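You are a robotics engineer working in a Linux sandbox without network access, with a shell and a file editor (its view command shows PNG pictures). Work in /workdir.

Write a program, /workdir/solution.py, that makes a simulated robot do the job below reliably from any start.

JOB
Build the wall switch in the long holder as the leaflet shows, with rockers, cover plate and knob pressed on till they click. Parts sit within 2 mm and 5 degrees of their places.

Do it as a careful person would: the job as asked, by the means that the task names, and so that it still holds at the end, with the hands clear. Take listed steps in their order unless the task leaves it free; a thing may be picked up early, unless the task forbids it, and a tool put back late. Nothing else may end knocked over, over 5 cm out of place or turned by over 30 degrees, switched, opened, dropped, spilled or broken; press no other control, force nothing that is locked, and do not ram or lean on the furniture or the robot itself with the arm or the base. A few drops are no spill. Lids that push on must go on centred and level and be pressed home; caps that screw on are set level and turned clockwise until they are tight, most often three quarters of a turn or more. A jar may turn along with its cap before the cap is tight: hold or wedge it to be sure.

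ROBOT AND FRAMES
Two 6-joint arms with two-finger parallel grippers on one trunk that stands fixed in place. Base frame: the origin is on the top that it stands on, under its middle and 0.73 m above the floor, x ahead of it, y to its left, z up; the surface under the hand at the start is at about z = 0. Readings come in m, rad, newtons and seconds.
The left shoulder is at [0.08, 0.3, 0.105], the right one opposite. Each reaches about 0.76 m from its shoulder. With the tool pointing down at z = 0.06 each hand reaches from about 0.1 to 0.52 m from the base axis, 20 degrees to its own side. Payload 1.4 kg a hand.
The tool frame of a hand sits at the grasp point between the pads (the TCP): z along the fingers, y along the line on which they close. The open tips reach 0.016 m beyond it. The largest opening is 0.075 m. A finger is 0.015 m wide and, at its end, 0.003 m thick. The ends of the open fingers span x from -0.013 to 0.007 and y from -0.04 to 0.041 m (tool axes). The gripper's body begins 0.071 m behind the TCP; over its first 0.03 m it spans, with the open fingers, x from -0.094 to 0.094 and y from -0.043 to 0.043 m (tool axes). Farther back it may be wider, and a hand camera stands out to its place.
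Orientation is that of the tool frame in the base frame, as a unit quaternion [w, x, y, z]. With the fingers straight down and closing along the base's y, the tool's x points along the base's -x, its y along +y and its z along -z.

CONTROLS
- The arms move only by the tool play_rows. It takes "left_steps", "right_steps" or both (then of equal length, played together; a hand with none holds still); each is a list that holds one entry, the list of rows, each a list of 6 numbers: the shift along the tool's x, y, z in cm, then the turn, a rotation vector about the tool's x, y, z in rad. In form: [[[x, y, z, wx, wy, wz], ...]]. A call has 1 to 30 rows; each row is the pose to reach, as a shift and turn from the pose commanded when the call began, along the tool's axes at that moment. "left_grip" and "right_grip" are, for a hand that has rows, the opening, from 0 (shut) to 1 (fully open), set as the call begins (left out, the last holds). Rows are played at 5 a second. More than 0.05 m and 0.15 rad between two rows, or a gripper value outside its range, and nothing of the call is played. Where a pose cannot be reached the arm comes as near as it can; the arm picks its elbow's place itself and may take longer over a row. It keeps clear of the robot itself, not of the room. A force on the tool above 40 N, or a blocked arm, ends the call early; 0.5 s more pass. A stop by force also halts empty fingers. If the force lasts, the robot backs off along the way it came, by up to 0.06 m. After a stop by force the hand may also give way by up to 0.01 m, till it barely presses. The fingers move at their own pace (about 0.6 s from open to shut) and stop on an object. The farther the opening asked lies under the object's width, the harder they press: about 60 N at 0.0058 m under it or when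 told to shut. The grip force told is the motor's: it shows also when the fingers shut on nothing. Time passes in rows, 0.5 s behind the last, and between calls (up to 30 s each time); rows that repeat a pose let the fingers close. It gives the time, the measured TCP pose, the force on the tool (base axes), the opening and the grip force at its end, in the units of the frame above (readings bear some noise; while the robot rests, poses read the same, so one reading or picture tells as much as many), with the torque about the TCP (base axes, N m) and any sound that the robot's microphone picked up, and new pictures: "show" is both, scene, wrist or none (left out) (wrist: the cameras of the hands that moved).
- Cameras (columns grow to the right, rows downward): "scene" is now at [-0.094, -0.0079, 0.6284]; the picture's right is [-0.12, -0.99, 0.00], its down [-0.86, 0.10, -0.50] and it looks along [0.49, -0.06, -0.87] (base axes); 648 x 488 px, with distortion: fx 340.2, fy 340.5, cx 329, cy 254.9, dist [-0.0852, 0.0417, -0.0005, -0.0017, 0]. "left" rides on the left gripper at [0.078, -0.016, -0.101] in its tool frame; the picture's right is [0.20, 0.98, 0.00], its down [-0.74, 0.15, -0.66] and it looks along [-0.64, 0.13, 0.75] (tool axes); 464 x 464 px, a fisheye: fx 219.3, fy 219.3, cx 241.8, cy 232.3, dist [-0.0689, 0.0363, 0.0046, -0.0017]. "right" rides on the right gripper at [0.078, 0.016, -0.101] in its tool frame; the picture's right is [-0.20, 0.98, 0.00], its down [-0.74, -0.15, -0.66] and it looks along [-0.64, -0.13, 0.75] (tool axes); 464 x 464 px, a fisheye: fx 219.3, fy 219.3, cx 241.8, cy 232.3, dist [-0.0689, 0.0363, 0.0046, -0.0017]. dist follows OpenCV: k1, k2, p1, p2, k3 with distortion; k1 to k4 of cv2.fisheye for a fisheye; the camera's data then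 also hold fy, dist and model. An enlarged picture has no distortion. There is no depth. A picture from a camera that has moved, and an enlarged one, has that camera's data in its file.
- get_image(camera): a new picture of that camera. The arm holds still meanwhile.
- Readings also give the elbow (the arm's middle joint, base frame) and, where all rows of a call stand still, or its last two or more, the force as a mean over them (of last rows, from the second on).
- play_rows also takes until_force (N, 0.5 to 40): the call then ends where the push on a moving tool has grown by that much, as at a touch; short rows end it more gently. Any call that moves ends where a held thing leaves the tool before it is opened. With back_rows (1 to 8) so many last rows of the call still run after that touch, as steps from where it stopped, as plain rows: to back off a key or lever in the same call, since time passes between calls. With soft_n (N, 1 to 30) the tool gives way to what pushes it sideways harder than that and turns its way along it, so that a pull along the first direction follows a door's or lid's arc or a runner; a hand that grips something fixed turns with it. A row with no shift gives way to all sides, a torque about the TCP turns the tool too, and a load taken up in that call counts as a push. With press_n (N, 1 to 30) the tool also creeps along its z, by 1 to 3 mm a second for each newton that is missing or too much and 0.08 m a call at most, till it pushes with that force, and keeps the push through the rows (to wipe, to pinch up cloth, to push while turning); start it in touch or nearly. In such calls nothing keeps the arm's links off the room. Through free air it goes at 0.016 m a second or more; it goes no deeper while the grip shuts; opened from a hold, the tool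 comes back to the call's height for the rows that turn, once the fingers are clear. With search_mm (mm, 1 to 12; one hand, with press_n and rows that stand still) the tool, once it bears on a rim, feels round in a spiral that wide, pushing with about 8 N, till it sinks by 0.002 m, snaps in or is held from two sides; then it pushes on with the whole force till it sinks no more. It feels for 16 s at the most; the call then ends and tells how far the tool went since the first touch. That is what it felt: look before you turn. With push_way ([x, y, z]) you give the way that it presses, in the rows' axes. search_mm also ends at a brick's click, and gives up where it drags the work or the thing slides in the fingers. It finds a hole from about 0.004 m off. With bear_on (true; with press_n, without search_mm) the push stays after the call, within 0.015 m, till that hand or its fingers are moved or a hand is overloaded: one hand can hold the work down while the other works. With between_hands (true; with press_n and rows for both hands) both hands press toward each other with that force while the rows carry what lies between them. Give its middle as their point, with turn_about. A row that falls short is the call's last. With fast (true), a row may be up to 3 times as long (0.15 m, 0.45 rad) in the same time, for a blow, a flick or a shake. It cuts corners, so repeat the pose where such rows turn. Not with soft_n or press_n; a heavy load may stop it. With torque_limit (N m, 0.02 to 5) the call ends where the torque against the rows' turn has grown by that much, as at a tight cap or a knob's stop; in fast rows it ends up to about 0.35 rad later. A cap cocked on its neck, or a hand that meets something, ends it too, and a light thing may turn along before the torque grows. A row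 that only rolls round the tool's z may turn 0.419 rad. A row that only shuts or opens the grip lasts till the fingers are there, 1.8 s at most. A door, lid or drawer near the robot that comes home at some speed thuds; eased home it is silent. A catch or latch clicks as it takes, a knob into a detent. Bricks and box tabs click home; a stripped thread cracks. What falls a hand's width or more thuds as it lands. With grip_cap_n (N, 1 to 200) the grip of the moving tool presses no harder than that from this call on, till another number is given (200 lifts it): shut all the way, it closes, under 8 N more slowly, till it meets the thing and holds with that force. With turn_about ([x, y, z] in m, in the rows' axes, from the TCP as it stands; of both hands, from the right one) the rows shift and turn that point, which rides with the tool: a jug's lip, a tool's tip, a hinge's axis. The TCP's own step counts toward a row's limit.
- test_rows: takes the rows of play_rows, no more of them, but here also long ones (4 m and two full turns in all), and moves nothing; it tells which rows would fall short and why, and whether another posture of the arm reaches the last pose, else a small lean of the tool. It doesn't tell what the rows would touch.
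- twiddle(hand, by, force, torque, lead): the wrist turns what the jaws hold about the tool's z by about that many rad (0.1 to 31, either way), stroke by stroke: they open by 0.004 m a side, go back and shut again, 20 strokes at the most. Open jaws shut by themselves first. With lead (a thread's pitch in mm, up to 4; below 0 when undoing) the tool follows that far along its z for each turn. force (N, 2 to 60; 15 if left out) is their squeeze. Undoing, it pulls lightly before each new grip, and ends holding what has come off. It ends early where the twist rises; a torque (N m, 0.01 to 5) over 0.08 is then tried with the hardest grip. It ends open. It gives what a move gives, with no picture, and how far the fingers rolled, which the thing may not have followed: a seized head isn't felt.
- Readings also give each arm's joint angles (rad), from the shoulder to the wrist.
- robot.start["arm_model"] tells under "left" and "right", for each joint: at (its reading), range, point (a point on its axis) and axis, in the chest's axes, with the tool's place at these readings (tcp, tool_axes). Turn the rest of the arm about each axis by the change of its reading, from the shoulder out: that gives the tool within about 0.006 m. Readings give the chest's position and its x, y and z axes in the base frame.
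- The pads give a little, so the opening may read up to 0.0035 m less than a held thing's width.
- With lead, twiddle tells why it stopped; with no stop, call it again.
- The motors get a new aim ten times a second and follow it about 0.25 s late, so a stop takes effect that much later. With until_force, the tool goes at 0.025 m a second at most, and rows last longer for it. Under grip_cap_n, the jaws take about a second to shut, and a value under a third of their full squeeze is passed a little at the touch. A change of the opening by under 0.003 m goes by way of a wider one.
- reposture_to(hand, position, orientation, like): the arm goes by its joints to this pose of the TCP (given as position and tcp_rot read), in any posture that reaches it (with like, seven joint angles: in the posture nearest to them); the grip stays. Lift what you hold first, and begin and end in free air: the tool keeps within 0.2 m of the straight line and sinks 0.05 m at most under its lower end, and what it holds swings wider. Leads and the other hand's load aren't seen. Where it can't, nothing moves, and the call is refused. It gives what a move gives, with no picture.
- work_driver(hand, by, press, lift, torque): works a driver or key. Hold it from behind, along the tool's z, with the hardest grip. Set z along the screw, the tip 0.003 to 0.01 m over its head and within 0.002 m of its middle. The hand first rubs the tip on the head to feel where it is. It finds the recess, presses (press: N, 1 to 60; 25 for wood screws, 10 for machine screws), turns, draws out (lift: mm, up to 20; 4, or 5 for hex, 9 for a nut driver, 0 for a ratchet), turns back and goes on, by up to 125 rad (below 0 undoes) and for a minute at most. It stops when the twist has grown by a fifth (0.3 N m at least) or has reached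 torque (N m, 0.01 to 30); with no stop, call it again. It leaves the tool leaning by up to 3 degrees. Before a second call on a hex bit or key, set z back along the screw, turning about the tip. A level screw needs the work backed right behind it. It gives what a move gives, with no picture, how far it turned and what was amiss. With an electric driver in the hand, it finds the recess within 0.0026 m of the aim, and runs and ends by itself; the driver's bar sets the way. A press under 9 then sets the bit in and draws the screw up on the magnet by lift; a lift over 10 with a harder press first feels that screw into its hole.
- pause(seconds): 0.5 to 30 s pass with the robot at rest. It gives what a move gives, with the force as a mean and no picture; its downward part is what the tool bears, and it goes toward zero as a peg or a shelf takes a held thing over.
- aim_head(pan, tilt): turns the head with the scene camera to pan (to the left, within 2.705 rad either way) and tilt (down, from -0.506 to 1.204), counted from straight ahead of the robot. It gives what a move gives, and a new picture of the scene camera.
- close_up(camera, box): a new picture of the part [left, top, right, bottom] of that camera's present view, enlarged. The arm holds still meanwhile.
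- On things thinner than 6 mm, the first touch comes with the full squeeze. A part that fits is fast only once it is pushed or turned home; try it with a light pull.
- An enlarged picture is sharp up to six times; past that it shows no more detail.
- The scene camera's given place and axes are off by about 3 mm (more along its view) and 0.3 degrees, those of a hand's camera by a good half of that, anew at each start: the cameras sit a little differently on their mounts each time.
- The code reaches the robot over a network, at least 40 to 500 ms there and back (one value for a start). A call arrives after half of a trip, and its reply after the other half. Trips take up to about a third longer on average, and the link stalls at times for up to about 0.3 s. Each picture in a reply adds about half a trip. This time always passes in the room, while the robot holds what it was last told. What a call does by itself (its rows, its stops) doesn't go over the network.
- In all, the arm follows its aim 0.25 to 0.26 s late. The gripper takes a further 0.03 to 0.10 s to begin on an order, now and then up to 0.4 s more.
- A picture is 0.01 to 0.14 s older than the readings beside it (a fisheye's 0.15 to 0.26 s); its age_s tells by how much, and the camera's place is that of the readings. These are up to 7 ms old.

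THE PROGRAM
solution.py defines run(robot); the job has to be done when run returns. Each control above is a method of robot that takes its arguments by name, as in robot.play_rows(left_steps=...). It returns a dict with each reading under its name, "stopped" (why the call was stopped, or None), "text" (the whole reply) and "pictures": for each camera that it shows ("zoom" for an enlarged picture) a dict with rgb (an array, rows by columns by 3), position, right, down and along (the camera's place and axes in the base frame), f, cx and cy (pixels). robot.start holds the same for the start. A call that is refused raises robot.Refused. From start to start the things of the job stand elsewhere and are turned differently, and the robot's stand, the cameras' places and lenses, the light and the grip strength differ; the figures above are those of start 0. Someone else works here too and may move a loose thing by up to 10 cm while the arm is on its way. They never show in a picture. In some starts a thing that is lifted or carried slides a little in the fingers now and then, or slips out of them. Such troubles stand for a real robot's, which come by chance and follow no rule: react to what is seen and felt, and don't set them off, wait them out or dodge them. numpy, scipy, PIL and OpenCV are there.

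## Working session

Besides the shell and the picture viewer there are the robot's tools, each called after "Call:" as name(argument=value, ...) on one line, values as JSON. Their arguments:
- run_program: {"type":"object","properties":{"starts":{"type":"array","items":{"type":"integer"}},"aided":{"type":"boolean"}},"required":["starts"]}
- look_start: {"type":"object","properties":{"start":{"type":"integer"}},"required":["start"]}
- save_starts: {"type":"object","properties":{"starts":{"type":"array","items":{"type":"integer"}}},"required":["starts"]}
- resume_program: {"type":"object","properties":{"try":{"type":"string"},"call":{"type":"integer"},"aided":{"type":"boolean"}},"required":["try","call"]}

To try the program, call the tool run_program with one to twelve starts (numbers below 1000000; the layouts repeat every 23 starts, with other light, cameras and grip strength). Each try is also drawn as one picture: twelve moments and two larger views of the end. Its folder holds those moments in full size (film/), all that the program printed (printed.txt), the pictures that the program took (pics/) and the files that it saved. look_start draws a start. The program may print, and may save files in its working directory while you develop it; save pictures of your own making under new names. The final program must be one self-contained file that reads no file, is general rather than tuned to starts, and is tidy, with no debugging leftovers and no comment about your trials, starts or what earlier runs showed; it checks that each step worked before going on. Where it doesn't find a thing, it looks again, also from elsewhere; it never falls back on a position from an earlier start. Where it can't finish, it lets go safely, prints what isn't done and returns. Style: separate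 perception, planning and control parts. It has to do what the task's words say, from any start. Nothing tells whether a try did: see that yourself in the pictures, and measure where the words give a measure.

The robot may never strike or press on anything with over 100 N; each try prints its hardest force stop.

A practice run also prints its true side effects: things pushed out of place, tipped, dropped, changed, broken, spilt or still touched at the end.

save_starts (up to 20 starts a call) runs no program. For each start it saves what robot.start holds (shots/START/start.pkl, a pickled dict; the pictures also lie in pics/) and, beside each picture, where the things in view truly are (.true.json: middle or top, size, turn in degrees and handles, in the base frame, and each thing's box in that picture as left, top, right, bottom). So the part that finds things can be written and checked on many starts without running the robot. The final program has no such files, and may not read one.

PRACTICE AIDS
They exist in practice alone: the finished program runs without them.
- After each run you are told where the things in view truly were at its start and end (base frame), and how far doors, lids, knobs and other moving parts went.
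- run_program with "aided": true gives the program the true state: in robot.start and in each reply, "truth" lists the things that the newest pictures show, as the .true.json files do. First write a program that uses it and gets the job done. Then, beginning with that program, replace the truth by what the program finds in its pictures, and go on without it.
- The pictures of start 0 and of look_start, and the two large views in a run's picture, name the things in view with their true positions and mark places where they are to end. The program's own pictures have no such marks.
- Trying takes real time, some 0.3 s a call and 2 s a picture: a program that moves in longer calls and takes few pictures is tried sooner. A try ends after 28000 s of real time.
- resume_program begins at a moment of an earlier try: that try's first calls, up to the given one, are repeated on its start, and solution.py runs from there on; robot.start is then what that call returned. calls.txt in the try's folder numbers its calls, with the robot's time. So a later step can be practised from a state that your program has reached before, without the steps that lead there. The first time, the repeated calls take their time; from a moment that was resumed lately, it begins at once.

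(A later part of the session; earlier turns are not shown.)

```bash
cd /workdir && cat src/70_fitter.py; cat dev/hooks.py dev/build.py dev/ed.py
```

```text
class Builder:
    """Carries out the leaflet's steps and checks each of them."""

    ATTEMPTS = 9
    AROUND = ((0, 0), (0, 1), (0, -1), (-1, 1), (-1, -1), (1, 0))
    FIXED = spread_of(0.01 * MM, 0.01 * MM, 0.01 * DEG, 0.01 * DEG)

    def __init__(self, robot):
        self.rig = Rig(robot)
        self.arms = [Arm(self.rig, side) for side in HANDS]
        self.scout = Scout(self.rig, self.arms)
        self.bench = self.planner = None
        self.resting = set()

    # Finding things ---------------------------------------------------------------------

    def survey(self):
        for arm in self.arms:
            arm.move(Planner.drawn_in(arm, raised(arm.tool, max(0.0, 0.15 - arm.tool[2, 3])), 0.26))
            arm.find_fingers()
        holder = self.scout.find_holder()
        self.bench = Bench(holder, self.scout.find_leaflet(holder))
        self.planner = Planner(self.bench, self.arms)
        self.search()

    def search(self):
        """Looks for the loose parts: from the head, and from the hands for those that it misses."""
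        for arm in self.arms:
            self.rest(arm)
        self.scout.scan_from_head(self.bench)
        for bearings, arm in itertools.product(((70, 30), (-10, -50, -90)), self.arms):
            for lookout in self.planner.lookouts(arm, bearings, 0.27) if self.bench.missing else ():
                if self.bench.missing and self.bench.covers(lookout[:3, 3], 0.08):
                    self.wake(arm)
                    self.travel(arm, lookout, opening=WIDEST)
                    self.scout.scan_from_hand(self.bench, arm, self.bench.missing, self.AROUND)

    def look_around(self, arm, kind):
        """Looks for a part near where the hand is."""
        self.travel(arm, self.planner.aloft(arm, raised(arm.tool, max(0.0, 0.12 - arm.tool[2, 3]))), opening=WIDEST)
        self.scout.scan_from_hand(self.bench, arm, [kind], self.AROUND)

    def locate(self, arm, part):
        """Finds a loose part under the hand again."""
        view = arm.close_up(carry(part.pose, part.kind.size * UP / 2), part.kind.radius + 18 * MM)
        pose = arm.sight(view, part.kind.shape, part.pose, spread_of(2.5 * MM, 0.2 * MM, 0.05 * DEG, 2 * DEG))
        if pose is None:
            self.bench.loose.remove(part)
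            self.look_around(arm, part.kind)
            raise Setback(f"the {part.kind.name} is not where it was seen")
        part.pose = pose

    def sight_assembly(self, arm, view, origin, hiding=()):
        """Corrects a hand's pose by the holder and the parts in it."""
        group = Group((seat.kind.shape, inverse(origin) @ seat.pose, 1.0) for seat in self.bench.filled)
        screens = [(solid.moved(inverse(arm.camera)), 0.7 * MM) for solid in hiding]
        if arm.sight(view, group, origin, self.FIXED, screens, least=0.55) is None:
            raise Setback("the holder cannot be made out from the hand")

    def refine(self, arm, view, seat, hiding=()):
        """Measures where in its play a fitted part sits."""
        others = [solid for other in self.bench.filled[self.bench.filled.index(seat) + 1:]
                  for solid in other.kind.solids(other.pose)]
        screens = arm.screens() + [(solid.moved(inverse(view.pose)), 0.4 * MM) for solid in [*hiding, *others]]
        sureness = sureness_of(0.4 * MM, 0.01 * MM, 0.01 * DEG, 0.4 * MM / seat.kind.radius)
        to_camera = inverse(view.pose)
        fit = fit_shape(view, seat.kind.shape, to_camera @ seat.place, sureness, to_camera @ seat.pose, screens,
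                        blurs=(2, 1.5, 1, 1))
        if fit.support > 0.6 and fit.share > 0.35:
            shift = view.pose @ fit.pose @ inverse(seat.pose)
            for other in self.bench.filled:
                if seat in other.stack:
                    other.pose = shift @ other.pose

    def watch(self, leg, seat, refine=False):
        """How far the held part is from its place, as six numbers in the seat's axes."""
        arm = leg.arm
        self.check_hold(arm)
        view = arm.close_up((arm.tool @ arm.hold)[:3, 3], max(52 * MM, seat.kind.radius + 20 * MM))
        arm.find_hold(view, self.bench.assembly)
        self.sight_assembly(arm, view, seat.place, seat.kind.solids(arm.tool @ arm.hold))
        for lower in seat.base.stack[1:] if refine else ():
            self.refine(arm, view, lower, seat.kind.solids(arm.tool @ arm.hold))
        return offset_of(inverse(seat.place) @ arm.tool @ arm.hold @ inverse(leg.turn))

    # Moving -----------------------------------------------------------------------------

    def travel(self, arm, goal, **options):
        self.resting.discard(arm)
        arm.move(*self.planner.route(arm, goal, arm.load)[0], **options)

    def rest(self, arm):
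        if arm not in self.resting:
            self.travel(arm, self.planner.rest_pose(arm))
            self.resting.add(arm)

    def wake(self, arm):
        """Clears the other arm away; the first time, measures this arm's error on the holder."""
        for other in self.arms:
            if other is not arm:
                self.rest(other)
        if not arm.calibrated:
            self.travel(arm, self.planner.facing(arm, self.bench.holder[:3, 3]), opening=WIDEST)
            self.sight_assembly(arm, arm.close_up(self.bench.holder[:3, 3], 0.13), self.bench.holder)
            arm.calibrated = True

    # Handling ---------------------------------------------------------------------------

    @staticmethod
    def check_hold(arm):
        if not arm.holds():
            raise Setback(f"the {arm.held.name} is not in the fingers")

    def fetch(self, leg):
        """Picks a loose part up."""
        arm, part = leg.arm, leg.part
        self.wake(arm)
        hover = part.kind.size[2] - part.kind.tips_mm * MM + 20 * MM
        try:
            self.travel(arm, raised(part.pose @ leg.grasp, hover), opening=leg.opening, fine=True)
            self.locate(arm, part)
            self.grab(leg)
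        except Setback:
            part.failed_grasps.append((arm.side, leg.grasp))
            raise
        self.bench.loose.remove(part)
        arm.lift(24 * MM)
        self.check_hold(arm)

    def grab(self, leg):
        """Lowers the open fingers round a part and shuts them."""
        arm, part = leg.arm, leg.part
        for patience in (1, 1, 1.3, 1.7, 2.2):
            arm.move(part.pose @ leg.grasp, fine=True)
            self.locate(arm, part)
            miss = offset_of(inverse(part.pose) @ arm.tool @ inverse(leg.grasp))
            if (np.abs(miss) < patience * np.array([2 * MM, 2 * MM, 1 * MM, 1.5 * DEG, 3 * DEG, 2.5 * DEG])).all():
                break
        else:
            raise Setback(f"the fingers did not get round the {part.kind.name}")
        arm.grip(0)
        arm.held, arm.hold = part.kind, between_pads(inverse(arm.tool) @ part.pose)

    def over_seat(self, leg, seat, height, aside=(0, 0)):
        """The tool pose that has the held part at a height over its place."""
        return seat.place @ flat(*aside, height) @ leg.turn @ inverse(leg.arm.hold)

    def line_up(self, leg, seat, aside):
        """Brings the held part to rest just above what guides it."""
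        height = (seat.kind.entry_mm + 3) * MM
        for patience in (1, 1.2, 1.5, 1.8, 2.2):
            leg.arm.move(self.over_seat(leg, seat, height, aside), fine=True)
            miss = self.watch(leg, seat) - (*aside, height, 0, 0, 0)
            turn = min(1.5 * DEG, 0.45 * MM / seat.kind.radius)
            if (np.abs(miss) < patience * np.array([0.6 * MM, 0.6 * MM, 2 * MM, DEG, DEG, turn])).all():
                return

    def push_home(self, leg, seat):
        """Lowers the lined-up part and presses it; whether it went in."""
        arm, kind, clicks = leg.arm, seat.kind, self.rig.clicks
        for force in (5, 10, 18):
            arm.press(force, 1.6 + (kind.entry_mm / 9 if force == 5 else 0))
            if kind.clicks and self.rig.clicks > clicks:
                return True
            height = self.watch(leg, seat)[2]
            if height > (kind.entry_mm - 1.5) * MM:
                return False
            fingers_down = carry(inverse(seat.place) @ arm.tool, (0, 0, TIP))[2] < (kind.entry_mm + 1) * MM
            if not kind.clicks and (height < 1.5 * MM or fingers_down):
                return True
        return False

    def insert(self, leg, seat):
        """Takes the held part to its seat and fits it."""
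        self.travel(leg.arm, self.over_seat(leg, seat, (seat.kind.entry_mm + 22) * MM), fine=True)
        self.watch(leg, seat, refine=True)
        for aside in np.array([(0, 0), (0, 0), (0.8, 0), (-0.8, 0), (0, 0.7), (0, -0.7), (1.5, 0), (-1.5, 0)]) * MM:
            self.line_up(leg, seat, aside)
            if self.push_home(leg, seat):
                return
            leg.arm.lift(14 * MM)
            self.watch(leg, seat, refine=True)
        raise Setback(f"the {seat.kind.name} did not go in")

    def let_go(self, arm):
        arm.grip(min(WIDEST, arm.opening + 12 * MM))
        arm.held = arm.hold = None
        arm.lift(30 * MM)

    def confirm(self, leg, seat):
        """Checks, with the hand clear, that a part sits in its place."""
        arm = leg.arm
        view = arm.close_up(seat.place[:3, 3], max(60 * MM, seat.kind.radius + 20 * MM))
        self.sight_assembly(arm, view, seat.place, seat.kind.solids(seat.place))
        screens = arm.screens() + [(solid.moved(inverse(view.pose)), 0.0) for solid in self.bench.assembly]
        fit = seek_shape(view, seat.kind.shape, inverse(view.pose) @ seat.place,
                         sureness_of(0.7 * MM, 3 * MM, 3 * DEG, 1.5 * DEG), 6 * MM, screens)
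        miss = offset_of(inverse(seat.place) @ view.pose @ fit.pose)
        if fit.support < 0.6 or np.abs(miss[:3]).max() > 1.6 * MM or np.abs(miss[3:]).max() > 4 * DEG:
            raise Setback(f"the {seat.kind.name} does not sit in its place")
        seat.pose = seat.place @ flat(*np.clip(miss[:2], -0.4 * MM, 0.4 * MM))

    def set_down(self, arm, place):
        """Stands the held part on the bench."""
        kind = arm.held
        self.travel(arm, raised(place, 15 * MM) @ inverse(arm.hold))
        self.check_hold(arm)
        with suppress(Setback):
            arm.find_hold(arm.close_up((arm.tool @ arm.hold)[:3, 3], kind.radius + 25 * MM))
        arm.move(raised(place, 5 * MM) @ inverse(arm.hold))
        arm.press(4, 2.4)
        pose = arm.tool @ arm.hold
        self.let_go(arm)
        self.bench.note([Sighting(kind, flat(*pose[:2, 3], 0, yaw_of(pose)), 1.0)])

    def recover(self):
        """After a setback: stands a part that is still held on the bench, and lifts the hands."""
        for arm in self.arms:
            if arm.holds():
                arm.lift(20 * MM)
                self.set_down(arm, self.planner.parking_for(arm))
            elif arm.held:
                arm.held = arm.hold = None

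    # The job ----------------------------------------------------------------------------

    def advance(self, seat):
        """Does the next errand toward filling a seat."""
        leg = self.planner.next_leg(seat)
        if leg is None:
            self.search()
            leg = self.planner.next_leg(seat)
        if leg is None:
            raise Setback(f"no {seat.kind.name} was found within reach")
        self.fetch(leg)
        if leg.spot is not None:
            self.set_down(leg.arm, leg.spot)
        else:
            self.insert(leg, seat)
            self.let_go(leg.arm)
            self.confirm(leg, seat)

    def fill(self, seat):
        for _ in range(self.ATTEMPTS):
            try:
                self.recover()
                self.advance(seat)
            except Setback as setback:
                print(f"{seat.kind.name}: {setback}")
            if seat.pose is not None:
                return
        raise Setback(f"the {seat.kind.name} could not be fitted")

    def build(self):
        self.survey()
        for seat in self.bench.empty:
            self.fill(seat)

    def finish(self):
        """Leaves the hands empty and clear of the work."""
        if self.planner:
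            self.recover()
            for arm in self.arms:
                self.rest(arm)


def run(robot):
    builder = Builder(robot)
    for stage in (builder.build, builder.finish):
        try:
            stage()
        except Setback as setback:
            print(f"Stopped: {setback}.")
    left = builder.bench.empty if builder.bench else leaflet_steps(None)[1:]
    print("Not fitted: " + ", ".join(seat.kind.name for seat in left) if left else "The wall switch is built.")
# debugging hooks, exec'd at the end of the program's namespace
import pickle, time, os, functools, traceback
np.set_printoptions(precision=2, suppress=True, linewidth=220)
STD=('clock','left_','right_','chest','head','left joints','right joints')
G={}
def o6(T):
    o=offset_of(T) if np.ndim(T)==2 else T; return np.r_[o[:3]*1000,o[3:]/DEG]
def log(*a): print(G['S'].n,G['S'].last['clock'],*a,file=G['log'],flush=True)
class Spy:
    def __init__(s,robot):
        s._r=robot; s.start=robot.start; s.Refused=robot.Refused; s.n=0; s.last=robot.start; s.truth={}; s.rec=open('rec.pkl','wb'); os.makedirs('dbg',exist_ok=True); s.f=open('calls.log','w')
    def __getattr__(s,name):
        if name.startswith('__'): raise AttributeError(name)
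        def call(**kw):
            try: r=getattr(s._r,name)(**kw)
            finally: s.n+=1
            if 'left_position' in r: s.last=r
            if r.get('truth'): s.truth=r['truth']
            extra=[l for l in r['text'].split('\n') if not l.startswith(STD)] if name not in('close_up','get_image') else []
            a={k:(f"{len(v[0])}x{np.round(v[0][-1],2).tolist()}" if k.endswith('steps') else np.round(v,2).tolist() if not isinstance(v,str) else v) for k,v in kw.items()}
            h='left' if 'left_steps' in kw else 'right' if 'right_steps' in kw else None
            print(s.n,s.last['clock'],name,a,(r[h+'_position'],r[h+'_wrist_force'],r[h+'_grip_width'],r[h+'_joint angles']) if h and name=='play_rows' else '',extra,file=s.f,flush=True)
            if (extra or r.get('stopped')) and name=='play_rows': log('   #',r.get('stopped') or '',' | '.join(extra)[:200])
            return r
        return call
def draw(view,shape,pose,screens,img):
    t=trace(view,shape,pose,screens)
    if len(t.index):
        for p,b in zip(t.pixels,match_edges(view,t,1.0)[1]): cv2.circle(img,(int(round(p[0]*8)),int(round(p[1]*8))),6,(0,255,0) if b>0.5 else (255,0,255),-1,cv2.LINE_AA,3)
    return img
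def dump(view): cv2.imwrite(f"dbg/{G['S'].n:03d}.jpg",cv2.putText(view.dbg.copy(),str(G['S'].n),(3,14),0,.5,(255,255,0))[...,::-1],[1,80])
def canvas(view):
    if not hasattr(view,'dbg'): view.dbg=view.rgb.copy()
    return view.dbg
NAMES={id(k.shape):k.name for k in (HOLDER,FRAME,BODY,DIMMER,SLIDER,RED_ROCKER,COVER,KNOB)}; NAMES[id(LEAFLET)]='leaflet'
_seek=seek_shape
def seek_shape(view,shape,exp,sure,reach,screens=(),*a,**k):
    f=_seek(view,shape,exp,sure,reach,screens,*a,**k); G.setdefault('sup',[]).append(round(f.support,2)); G['fit']=f; G['view']=view
    draw(view,shape,f.pose,screens,canvas(view)); dump(view)
    what=[(NAMES[id(m[0])],m[1]) for m in shape.members] if isinstance(shape,Group) else NAMES.get(id(shape),'fingers')
    pickle.dump(dict(n=G['S'].n,tag=G.get('tag'),what=what,exp=exp,sure=sure,reach=reach,screens=[(s.planes.astype('f4'),m) for s,m in screens],a=a,pose=f.pose,info=f.information,support=f.support,cam=view.pose,
        read={k:v for k,v in G['S'].last.items() if k.startswith(('left_','right_'))}),G['S'].rec); G['S'].rec.flush()
    return f
_find=find_parts
def find_parts(view,kinds,*a,**k):
    r=_find(view,kinds,*a,**k); canvas(view)
    for p in r: draw(view,p.kind.shape,inverse(view.pose)@p.pose,(),view.dbg)
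    dump(view); log('   find',[brief(p) for p in r][:6]); return r
def brief(p): return f"{p.kind.name.split()[-1] if 'rocker' not in p.kind.name else p.kind.name[:3]} {p.pose[0,3]*1000:.0f},{p.pose[1,3]*1000:.0f} {p.support:.2f}"
def sups(): return G.pop('sup',[])
def hook(cls,name,after=None,before=None):
    if not hasattr(cls,name): return
    f=getattr(cls,name)
    def g(s,*a,**k):
        if before: before(s,*a,**k)
        old=G.get('tag'); G['tag']=name
        try: r=f(s,*a,**k)
        except Setback as e:
            if not getattr(e,'told',0): log('!! SETBACK in',name,':',e,sups()); e.told=1
            raise
        finally: G['tag']=old
        if after: after(s,r,*a,**k)
        return r
    setattr(cls,name,g)
def legtext(l): return 'None' if l is None else f"{l.arm.side} {brief(l.part)} turn {yaw_of(l.grasp)/DEG:.0f} lean {np.arcsin(-l.grasp[2,0])/DEG:.0f} open {l.opening*1000:.0f} cost {l.cost:.1f}"+(f" RELAY {o6(l.spot)[[0,1,5]].round()}" if l.spot is not None else '')
class Pk(pickle.Pickler):
    def persistent_id(s,o):
        if isinstance(o,Spy): return 'spy'
        if isinstance(o,Kind): return 'K'+next(n for n,v in globals().items() if v is o)
        if isinstance(o,type) and globals().get(o.__name__) is o and o.__module__==Spy.__module__: return 'K'+o.__name__
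class Up(pickle.Unpickler):
    def persistent_load(s,i): return G['S'] if i=='spy' else globals()[i[1:]]
def save(b):
    os.makedirs('state',exist_ok=True)
    for v in b.rig.lenses.values(): v.__dict__.pop('dbg',None)
    keep={k:(v.rgb,v.tone) for k,v in b.rig.lenses.items()}
    for v in b.rig.lenses.values(): v.rgb=v.tone=None
    r=b.rig.readings; b.rig.readings=None
    try: Pk(open(f"state/{G['S'].n}.pkl",'wb')).dump(b)
    finally:
        b.rig.readings=r
        for k,v in b.rig.lenses.items(): v.rgb,v.tone=keep[k]
def truth_of(kind,near):
    T=[t for t in G['S'].truth if t['name']==kind.name]
    return min(((t['centre'],t['yaw'],t['tilt']) for t in T),key=lambda t:np.linalg.norm(t[0]-near[:3,3]),default='')
err=lambda a:o6(a.error.offset(a.angles)).round(1)
hook(Arm,'find_fingers',lambda s,r:log('fingers',s.side,r,s.mount[:3,3]*1000,sups()))
hook(Scout,'find_holder',lambda s,r:log('holder',o6(r)[[0,1,5]]))
hook(Scout,'find_leaflet',lambda s,r,h:log('leaflet',o6(inverse(h)@r)[[0,1,5]],sups()))
hook(Scout,'scan_from_head',lambda s,r,b,*a:log('HEAD SCAN',len(b.loose),[brief(p) for p in b.loose],'missing',[k.name for k in b.missing]))
hook(Builder,'search',lambda s,r,*a:log('SEARCHED',len(s.bench.loose),'missing',[k.name for k in s.bench.missing]))
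hook(Builder,'fill',before=lambda s,seat:(log('==',s.bench.seats.index(seat),seat.kind.name),save(s)))
hook(Builder,'recover',before=lambda s:save(s))
hook(Planner,'next_leg',lambda s,r,seat:log('LEG',legtext(r),'%.1fs'%(time.process_time()-G['t'])),lambda *a:G.update(t=time.process_time()))
hook(Planner,'rest_pose',lambda s,r,a:log('rest',a.side,r[:3,3]))
hook(Builder,'wake',lambda s,r,a:G.get('sup') and log('wake',a.side,'err',err(a),sups()))
hook(Builder,'locate',lambda s,r,a,p,*_:log('  locate',sups(),'miss',o6(inverse(p.pose)@a.tool@inverse(G['leg'].grasp)).round(1),'moved',o6(inverse(G['p0'])@p.pose)[[0,1,5]].round(1),'jump',o6(inverse(G['t0'])@a.tool).round(1)),lambda s,a,p,*_:G.update(t0=a.tool,p0=p.pose))
hook(Builder,'fetch',lambda s,r,l:log('  got',round(l.arm.opening*1000,1),'hold',o6(l.grasp@l.arm.hold).round(1),'err',err(l.arm)),lambda s,l:G.update(leg=l))
hook(Builder,'watch',lambda s,r,l,seat,**k:log('  watch',G['tag'],sups(),'miss',o6(r).round(1),'hold',o6(l.grasp@l.arm.hold).round(1),'jump',o6(inverse(G['t0'])@l.arm.tool).round(1),'Fz',l.arm.reading('wrist_force')[2]),lambda s,l,seat,**k:G.update(t0=l.arm.tool))
hook(Builder,'push_home',lambda s,r,l,seat:log('  PUSH',seat.kind.name,r))
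hook(Builder,'confirm',lambda s,r,l,seat:log('  CONFIRM',seat.kind.name,r,sups(),o6(inverse(seat.place)@G['view'].pose@G['fit'].pose).round(1),truth_of(seat.kind,seat.place)))
for _n in ('line_up','insert','set_down','advance','survey','finish','grab','look_around'): hook(Builder,_n)
hook(Builder,'set_down',lambda s,r,*a:log('  set down',sups()))
_route=Planner.route
def _travel(s,arm,goal,_t=Builder.travel,**k):
    room=_route(s.planner,arm,goal,arm.load)[1]
    if room<0.008: log('   tight route %.0f'%(room*1000))
    return _t(s,arm,goal,**k)
Builder.travel=_travel
_run=run
def run(robot):
    G['S']=S=Spy(robot); G['log']=open('log.txt','w'); t=time.time()
    if 'state' in OPT:
        S.n=int(os.path.basename(OPT['state'])[:-4]); old=Up(open(OPT['state'],'rb')).load(); old.rig.readings=S.start
        Builder.__init__=lambda s,r:s.__dict__.update(old.__dict__); Builder.survey=lambda s:None
    if 'patch' in OPT: exec(open(OPT['patch']).read(),globals())
    try: _run(S)
    except BaseException: log('CRASH',traceback.format_exc()); raise
    log('END real %.0f cpu %.0f'%(time.time()-t,time.process_time()))
"""python build.py [final|debug] -> solution.py"""
import glob,sys
parts=[open(f).read().strip('\n') for f in sorted(glob.glob('/workdir/src/*.py'))]
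text='\n\n\n'.join(parts)+'\n'
mode=sys.argv[1] if len(sys.argv)>1 else 'debug'
if mode!='final':
    text+=f'\n\nimport sys; sys.path.insert(0,"/workdir/dev")\nexec(compile(open("/workdir/dev/hooks.py").read(),"hooks.py","exec"))\nOPT={dict(a.split("=",1) for a in sys.argv[2:])!r}\n'
open('/workdir/solution.py','w').write(text); print(mode,text.count('\n'),'lines')
import glob
def sub(old,new,count=1):
    """replace text in whichever src file has it"""
    hits=[f for f in sorted(glob.glob('/workdir/src/*.py')) if old in open(f).read()]
    assert len(hits)==1,(len(hits),old[:70])
    t=open(hits[0]).read(); assert t.count(old)==count,(t.count(old),old[:70]); open(hits[0],'w').write(t.replace(old,new))
def between(start,end,new):
    """replace from start up to (not including) end"""
    hits=[f for f in sorted(glob.glob('/workdir/src/*.py')) if start in open(f).read()]
    assert len(hits)==1,(len(hits),start)
    t=open(hits[0]).read(); assert t.count(start)==1,start; i=t.index(start); j=t.index(end,i+1) if end else len(t)
    open(hits[0],'w').write(t[:i]+new+t[j:])
```

```bash
cd /workdir && cat dev/lib.py dev/data.py dev/stats.py dev/lg.sh dev/cl.sh dev/plan_all.py dev/pa.sh; ls runs | tail -15
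```

```text
"""loads src/*.py into one namespace, plus drawing helpers"""
import glob,pickle,json,sys,time
for _f in sorted(glob.glob('/workdir/src/*.py')):
    exec(compile(open(_f).read(),_f,'exec'))
from show import mont
np.set_printoptions(precision=2, suppress=True, linewidth=200)
def draw(view,shape,pose,screens=(),img=None,col=None,up=1):
    if img is None: img=cv2.resize(view.rgb,None,fx=up,fy=up,interpolation=cv2.INTER_CUBIC)
    t=trace(view,shape,pose,screens)
    if len(t.index)==0: return img
    m,b=match_edges(view,t,1.0)
    for p,bb in zip(t.pixels,b):
        c=col or ((0,255,0) if bb>0.5 else (255,0,255))
        q=(p+0.5)*up-0.5
        cv2.circle(img,(int(round(q[0]*8)),int(round(q[1]*8))),7,c,-1,cv2.LINE_AA,3)
    return img
def label(img,s):
    cv2.putText(img,s,(3,14),0,0.5,(0,0,0),3); cv2.putText(img,s,(3,14),0,0.5,(255,255,0)); return img
def o6(T): 
    o=offset_of(T); return np.r_[o[:3]*1000,o[3:]/DEG]
def rpose(r,h):
    w,x,y,z=r[h+"_tcp_rot"]; return rigid(Rotation.from_quat([x,y,z,w]).as_matrix(),r[h+"_position"])
import sys; sys.path.insert(0,'/workdir/dev')
exec(open('/workdir/dev/lib.py').read())
KN={k.name:k for k in (HOLDER,FRAME,BODY,DIMMER,SLIDER,RED_ROCKER,WHITE_ROCKER,COVER,KNOB)}
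def recs(pat):
    out=[]
    for f in sorted(glob.glob(f'/workdir/runs/{pat}/rec.pkl')):
        with open(f,'rb') as h:
            while 1:
                try: r=pickle.load(h)
                except EOFError: break
                r['run']=f.split('/')[-2]; r['screens']=[(p,m) for p,m in r['screens']]; out.append(r)
    return out
import functools
@functools.cache
def picmap(run): return dict(zip([int(l.split()[0]) for l in open(f'/workdir/runs/{run}/calls.log') if l.split()[2]=='close_up'],sorted(glob.glob(f'/workdir/runs/{run}/pics/*zoom.png'),key=lambda f:int(f.split('/')[-1].split('_')[0]))))
def view_of(run,n):
    b=picmap(run)[n][:-4]; d=json.load(open(b+'.json')); d['rgb']=cv2.imread(b+'.png')[...,::-1]; return View(d)
def V(r):
    v=view_of(r['run'],r['n']); v.pose=r['cam']; return v
def scr(r): return [(Solid(np.zeros((1,3)),p.astype(float)),m) for p,m in r['screens']]
def shape_of(r): return Group((KN[n].shape,p,1.0) for n,p in r['what']) if isinstance(r['what'],list) else KN[r['what']].shape
def crop(v,shape,pose,screens,size=0.024,out=450,gain=True,over=True):
    c=v.pixels(carry(pose,(0,0,0.006))); h=size*v.focal[0]/np.linalg.norm(pose[:3,3]); up=out/2/h
    im=cv2.warpAffine(v.rgb,np.array([[up,0,out/2-c[0]*up],[0,up,out/2-c[1]*up]]),(out,out),flags=cv2.INTER_CUBIC)
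    if gain: im=(255*(im/255.)**0.6).astype(np.uint8)
    t=trace(v,shape,pose,screens)
    if over and len(t.index):
        for p,b in zip(t.pixels,match_edges(v,t,1.0)[1]):
            q=(p-c)*up+out/2; cv2.circle(im,(int(q[0]*8),int(q[1]*8)),8,(0,255,0) if b>.5 else (255,0,255),-1,cv2.LINE_AA,3)
    return im
import re,sys,glob,numpy as np,collections
np.set_printoptions(precision=1,suppress=True,linewidth=200)
def vec(l,k):
    m=re.search(k+r' \[([^\]]*)\]',l); return np.array(m[1].replace(',',' ').split(),float)
def legs(pat):
    for f in sorted(glob.glob(f'/workdir/runs/{pat}/log.txt')):
        cur=None
        for l in open(f):
            w=l.split()
            if len(w)<3: continue
            if w[2]=='LEG' and w[3]!='None':
                cur=dict(run=f.split('/')[-2],n=int(w[0]),arm=w[3],kind=w[4].replace('red','rocker').replace('whi','rocker'),turn=float(w[8]),lean=float(w[10]),relay='RELAY' in l,loc=[],watch=[],push=[],lines=[],confirm=None,got=None); yield cur
            if cur is None: continue
            cur['lines'].append(l)
            if w[2]=='locate': cur['loc'].append(vec(l,'miss'))
            if w[2]=='got': cur['got']=vec(l,'hold'); cur['width']=float(w[3])
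            if w[2]=='watch': cur['watch'].append(dict(n=int(w[0]),tag=w[3],sup=vec(l,w[3]),miss=vec(l,'miss'),hold=vec(l,'hold'),jump=vec(l,'jump')))
            if w[2]=='PUSH': cur['push'].append(w[-1]=='True')
            if w[2]=='CONFIRM': cur['confirm']=vec(l,r'\]')
def L(pat): return list(legs(pat))
# lg.sh run from to
awk -v a=$2 -v b=$3 '$1>=a && $1<=b' /workdir/runs/$1/log.txt | cut -d' ' -f1,3- | sed -E 's/ +/ /g; s/\[ /[/g; s/ \]/]/g; s/\.( |\])/\1/g; s/-0( |\])/0\1/g; s/([ [-])0\./\1./g' | cut -c1-${4:-200}
awk -v a=$2 -v b=$3 '$1>=a && $1<=b && $3=="play_rows"' /workdir/runs/$1/calls.log | sed -E "s/play_rows //; s/_steps'//; s/, /,/g; s/hand out of reach,approached as far as the arm can//; s/'//g" | cut -c1-${4:-250}
import sys; sys.path.insert(0,'/workdir/dev')
exec(open('/workdir/dev/lib.py').read())
L=pickle.load(open('/workdir/dev/layouts.pkl','rb'))
KINDS={k.name:k for k in (FRAME,BODY,DIMMER,SLIDER,RED_ROCKER,WHITE_ROCKER,COVER,KNOB)}
class R: pass
def setup(s):
    r=R(); r.start=pickle.load(open(f'/workdir/shots/{s}/start.pkl','rb'))
    b=Builder(r); l=L[s]
    b.bench=Bench(l['holder'],l['leaf']); b.planner=Planner(b.bench,b.arms)
    b.bench.loose=[Sighting(KINDS[n],p,1.0) for n,p in l['parts']]
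    return b
def legtext(l): return 'NONE' if l is None else f"{l.arm.side[0]} {l.part.kind.name[-6:]}@{l.part.pose[0,3]*1000:.0f},{l.part.pose[1,3]*1000:.0f} t{yaw_of(l.grasp)/DEG:.0f} ln{np.arcsin(-l.grasp[2,0])/DEG:.0f} o{l.opening*1000:.0f} c{l.cost:.1f}"+(f" RELAY{o6(l.spot)[[0,1,5]].round()}" if l.spot is not None else '')
if __name__=='__main__':
  for s in map(int,sys.argv[1:]) if len(sys.argv)>1 else range(23):
    b=setup(s); out=[]; t=time.time()
    for seat in b.bench.empty:
        for k in range(3):
            leg=b.planner.next_leg(seat)
            if leg is None or leg.cost>1.7: out.append(legtext(leg)+(' '+seat.kind.name if leg is None else ''))
            if leg is None: break
            if leg.spot is None: b.bench.loose.remove(leg.part); break
            leg.part.pose=leg.spot
        seat.pose=seat.place
    print(s,'%.0fs'%(time.time()-t),' | '.join(out),flush=True)
cd /workdir; (OMP_NUM_THREADS=1 python dev/plan_all.py $(seq 0 11) > /tmp/a.txt &  OMP_NUM_THREADS=1 python dev/plan_all.py $(seq 12 22) > /tmp/b.txt; wait); echo; cat /tmp/a.txt /tmp/b.txt
011_start0
012_start0
013_start0
014_start23
014_start24
014_start25
014_start26
014_start27
014_start28
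014_start29
014_start30
014_start31
014_start32
014_start33
014_start34
```

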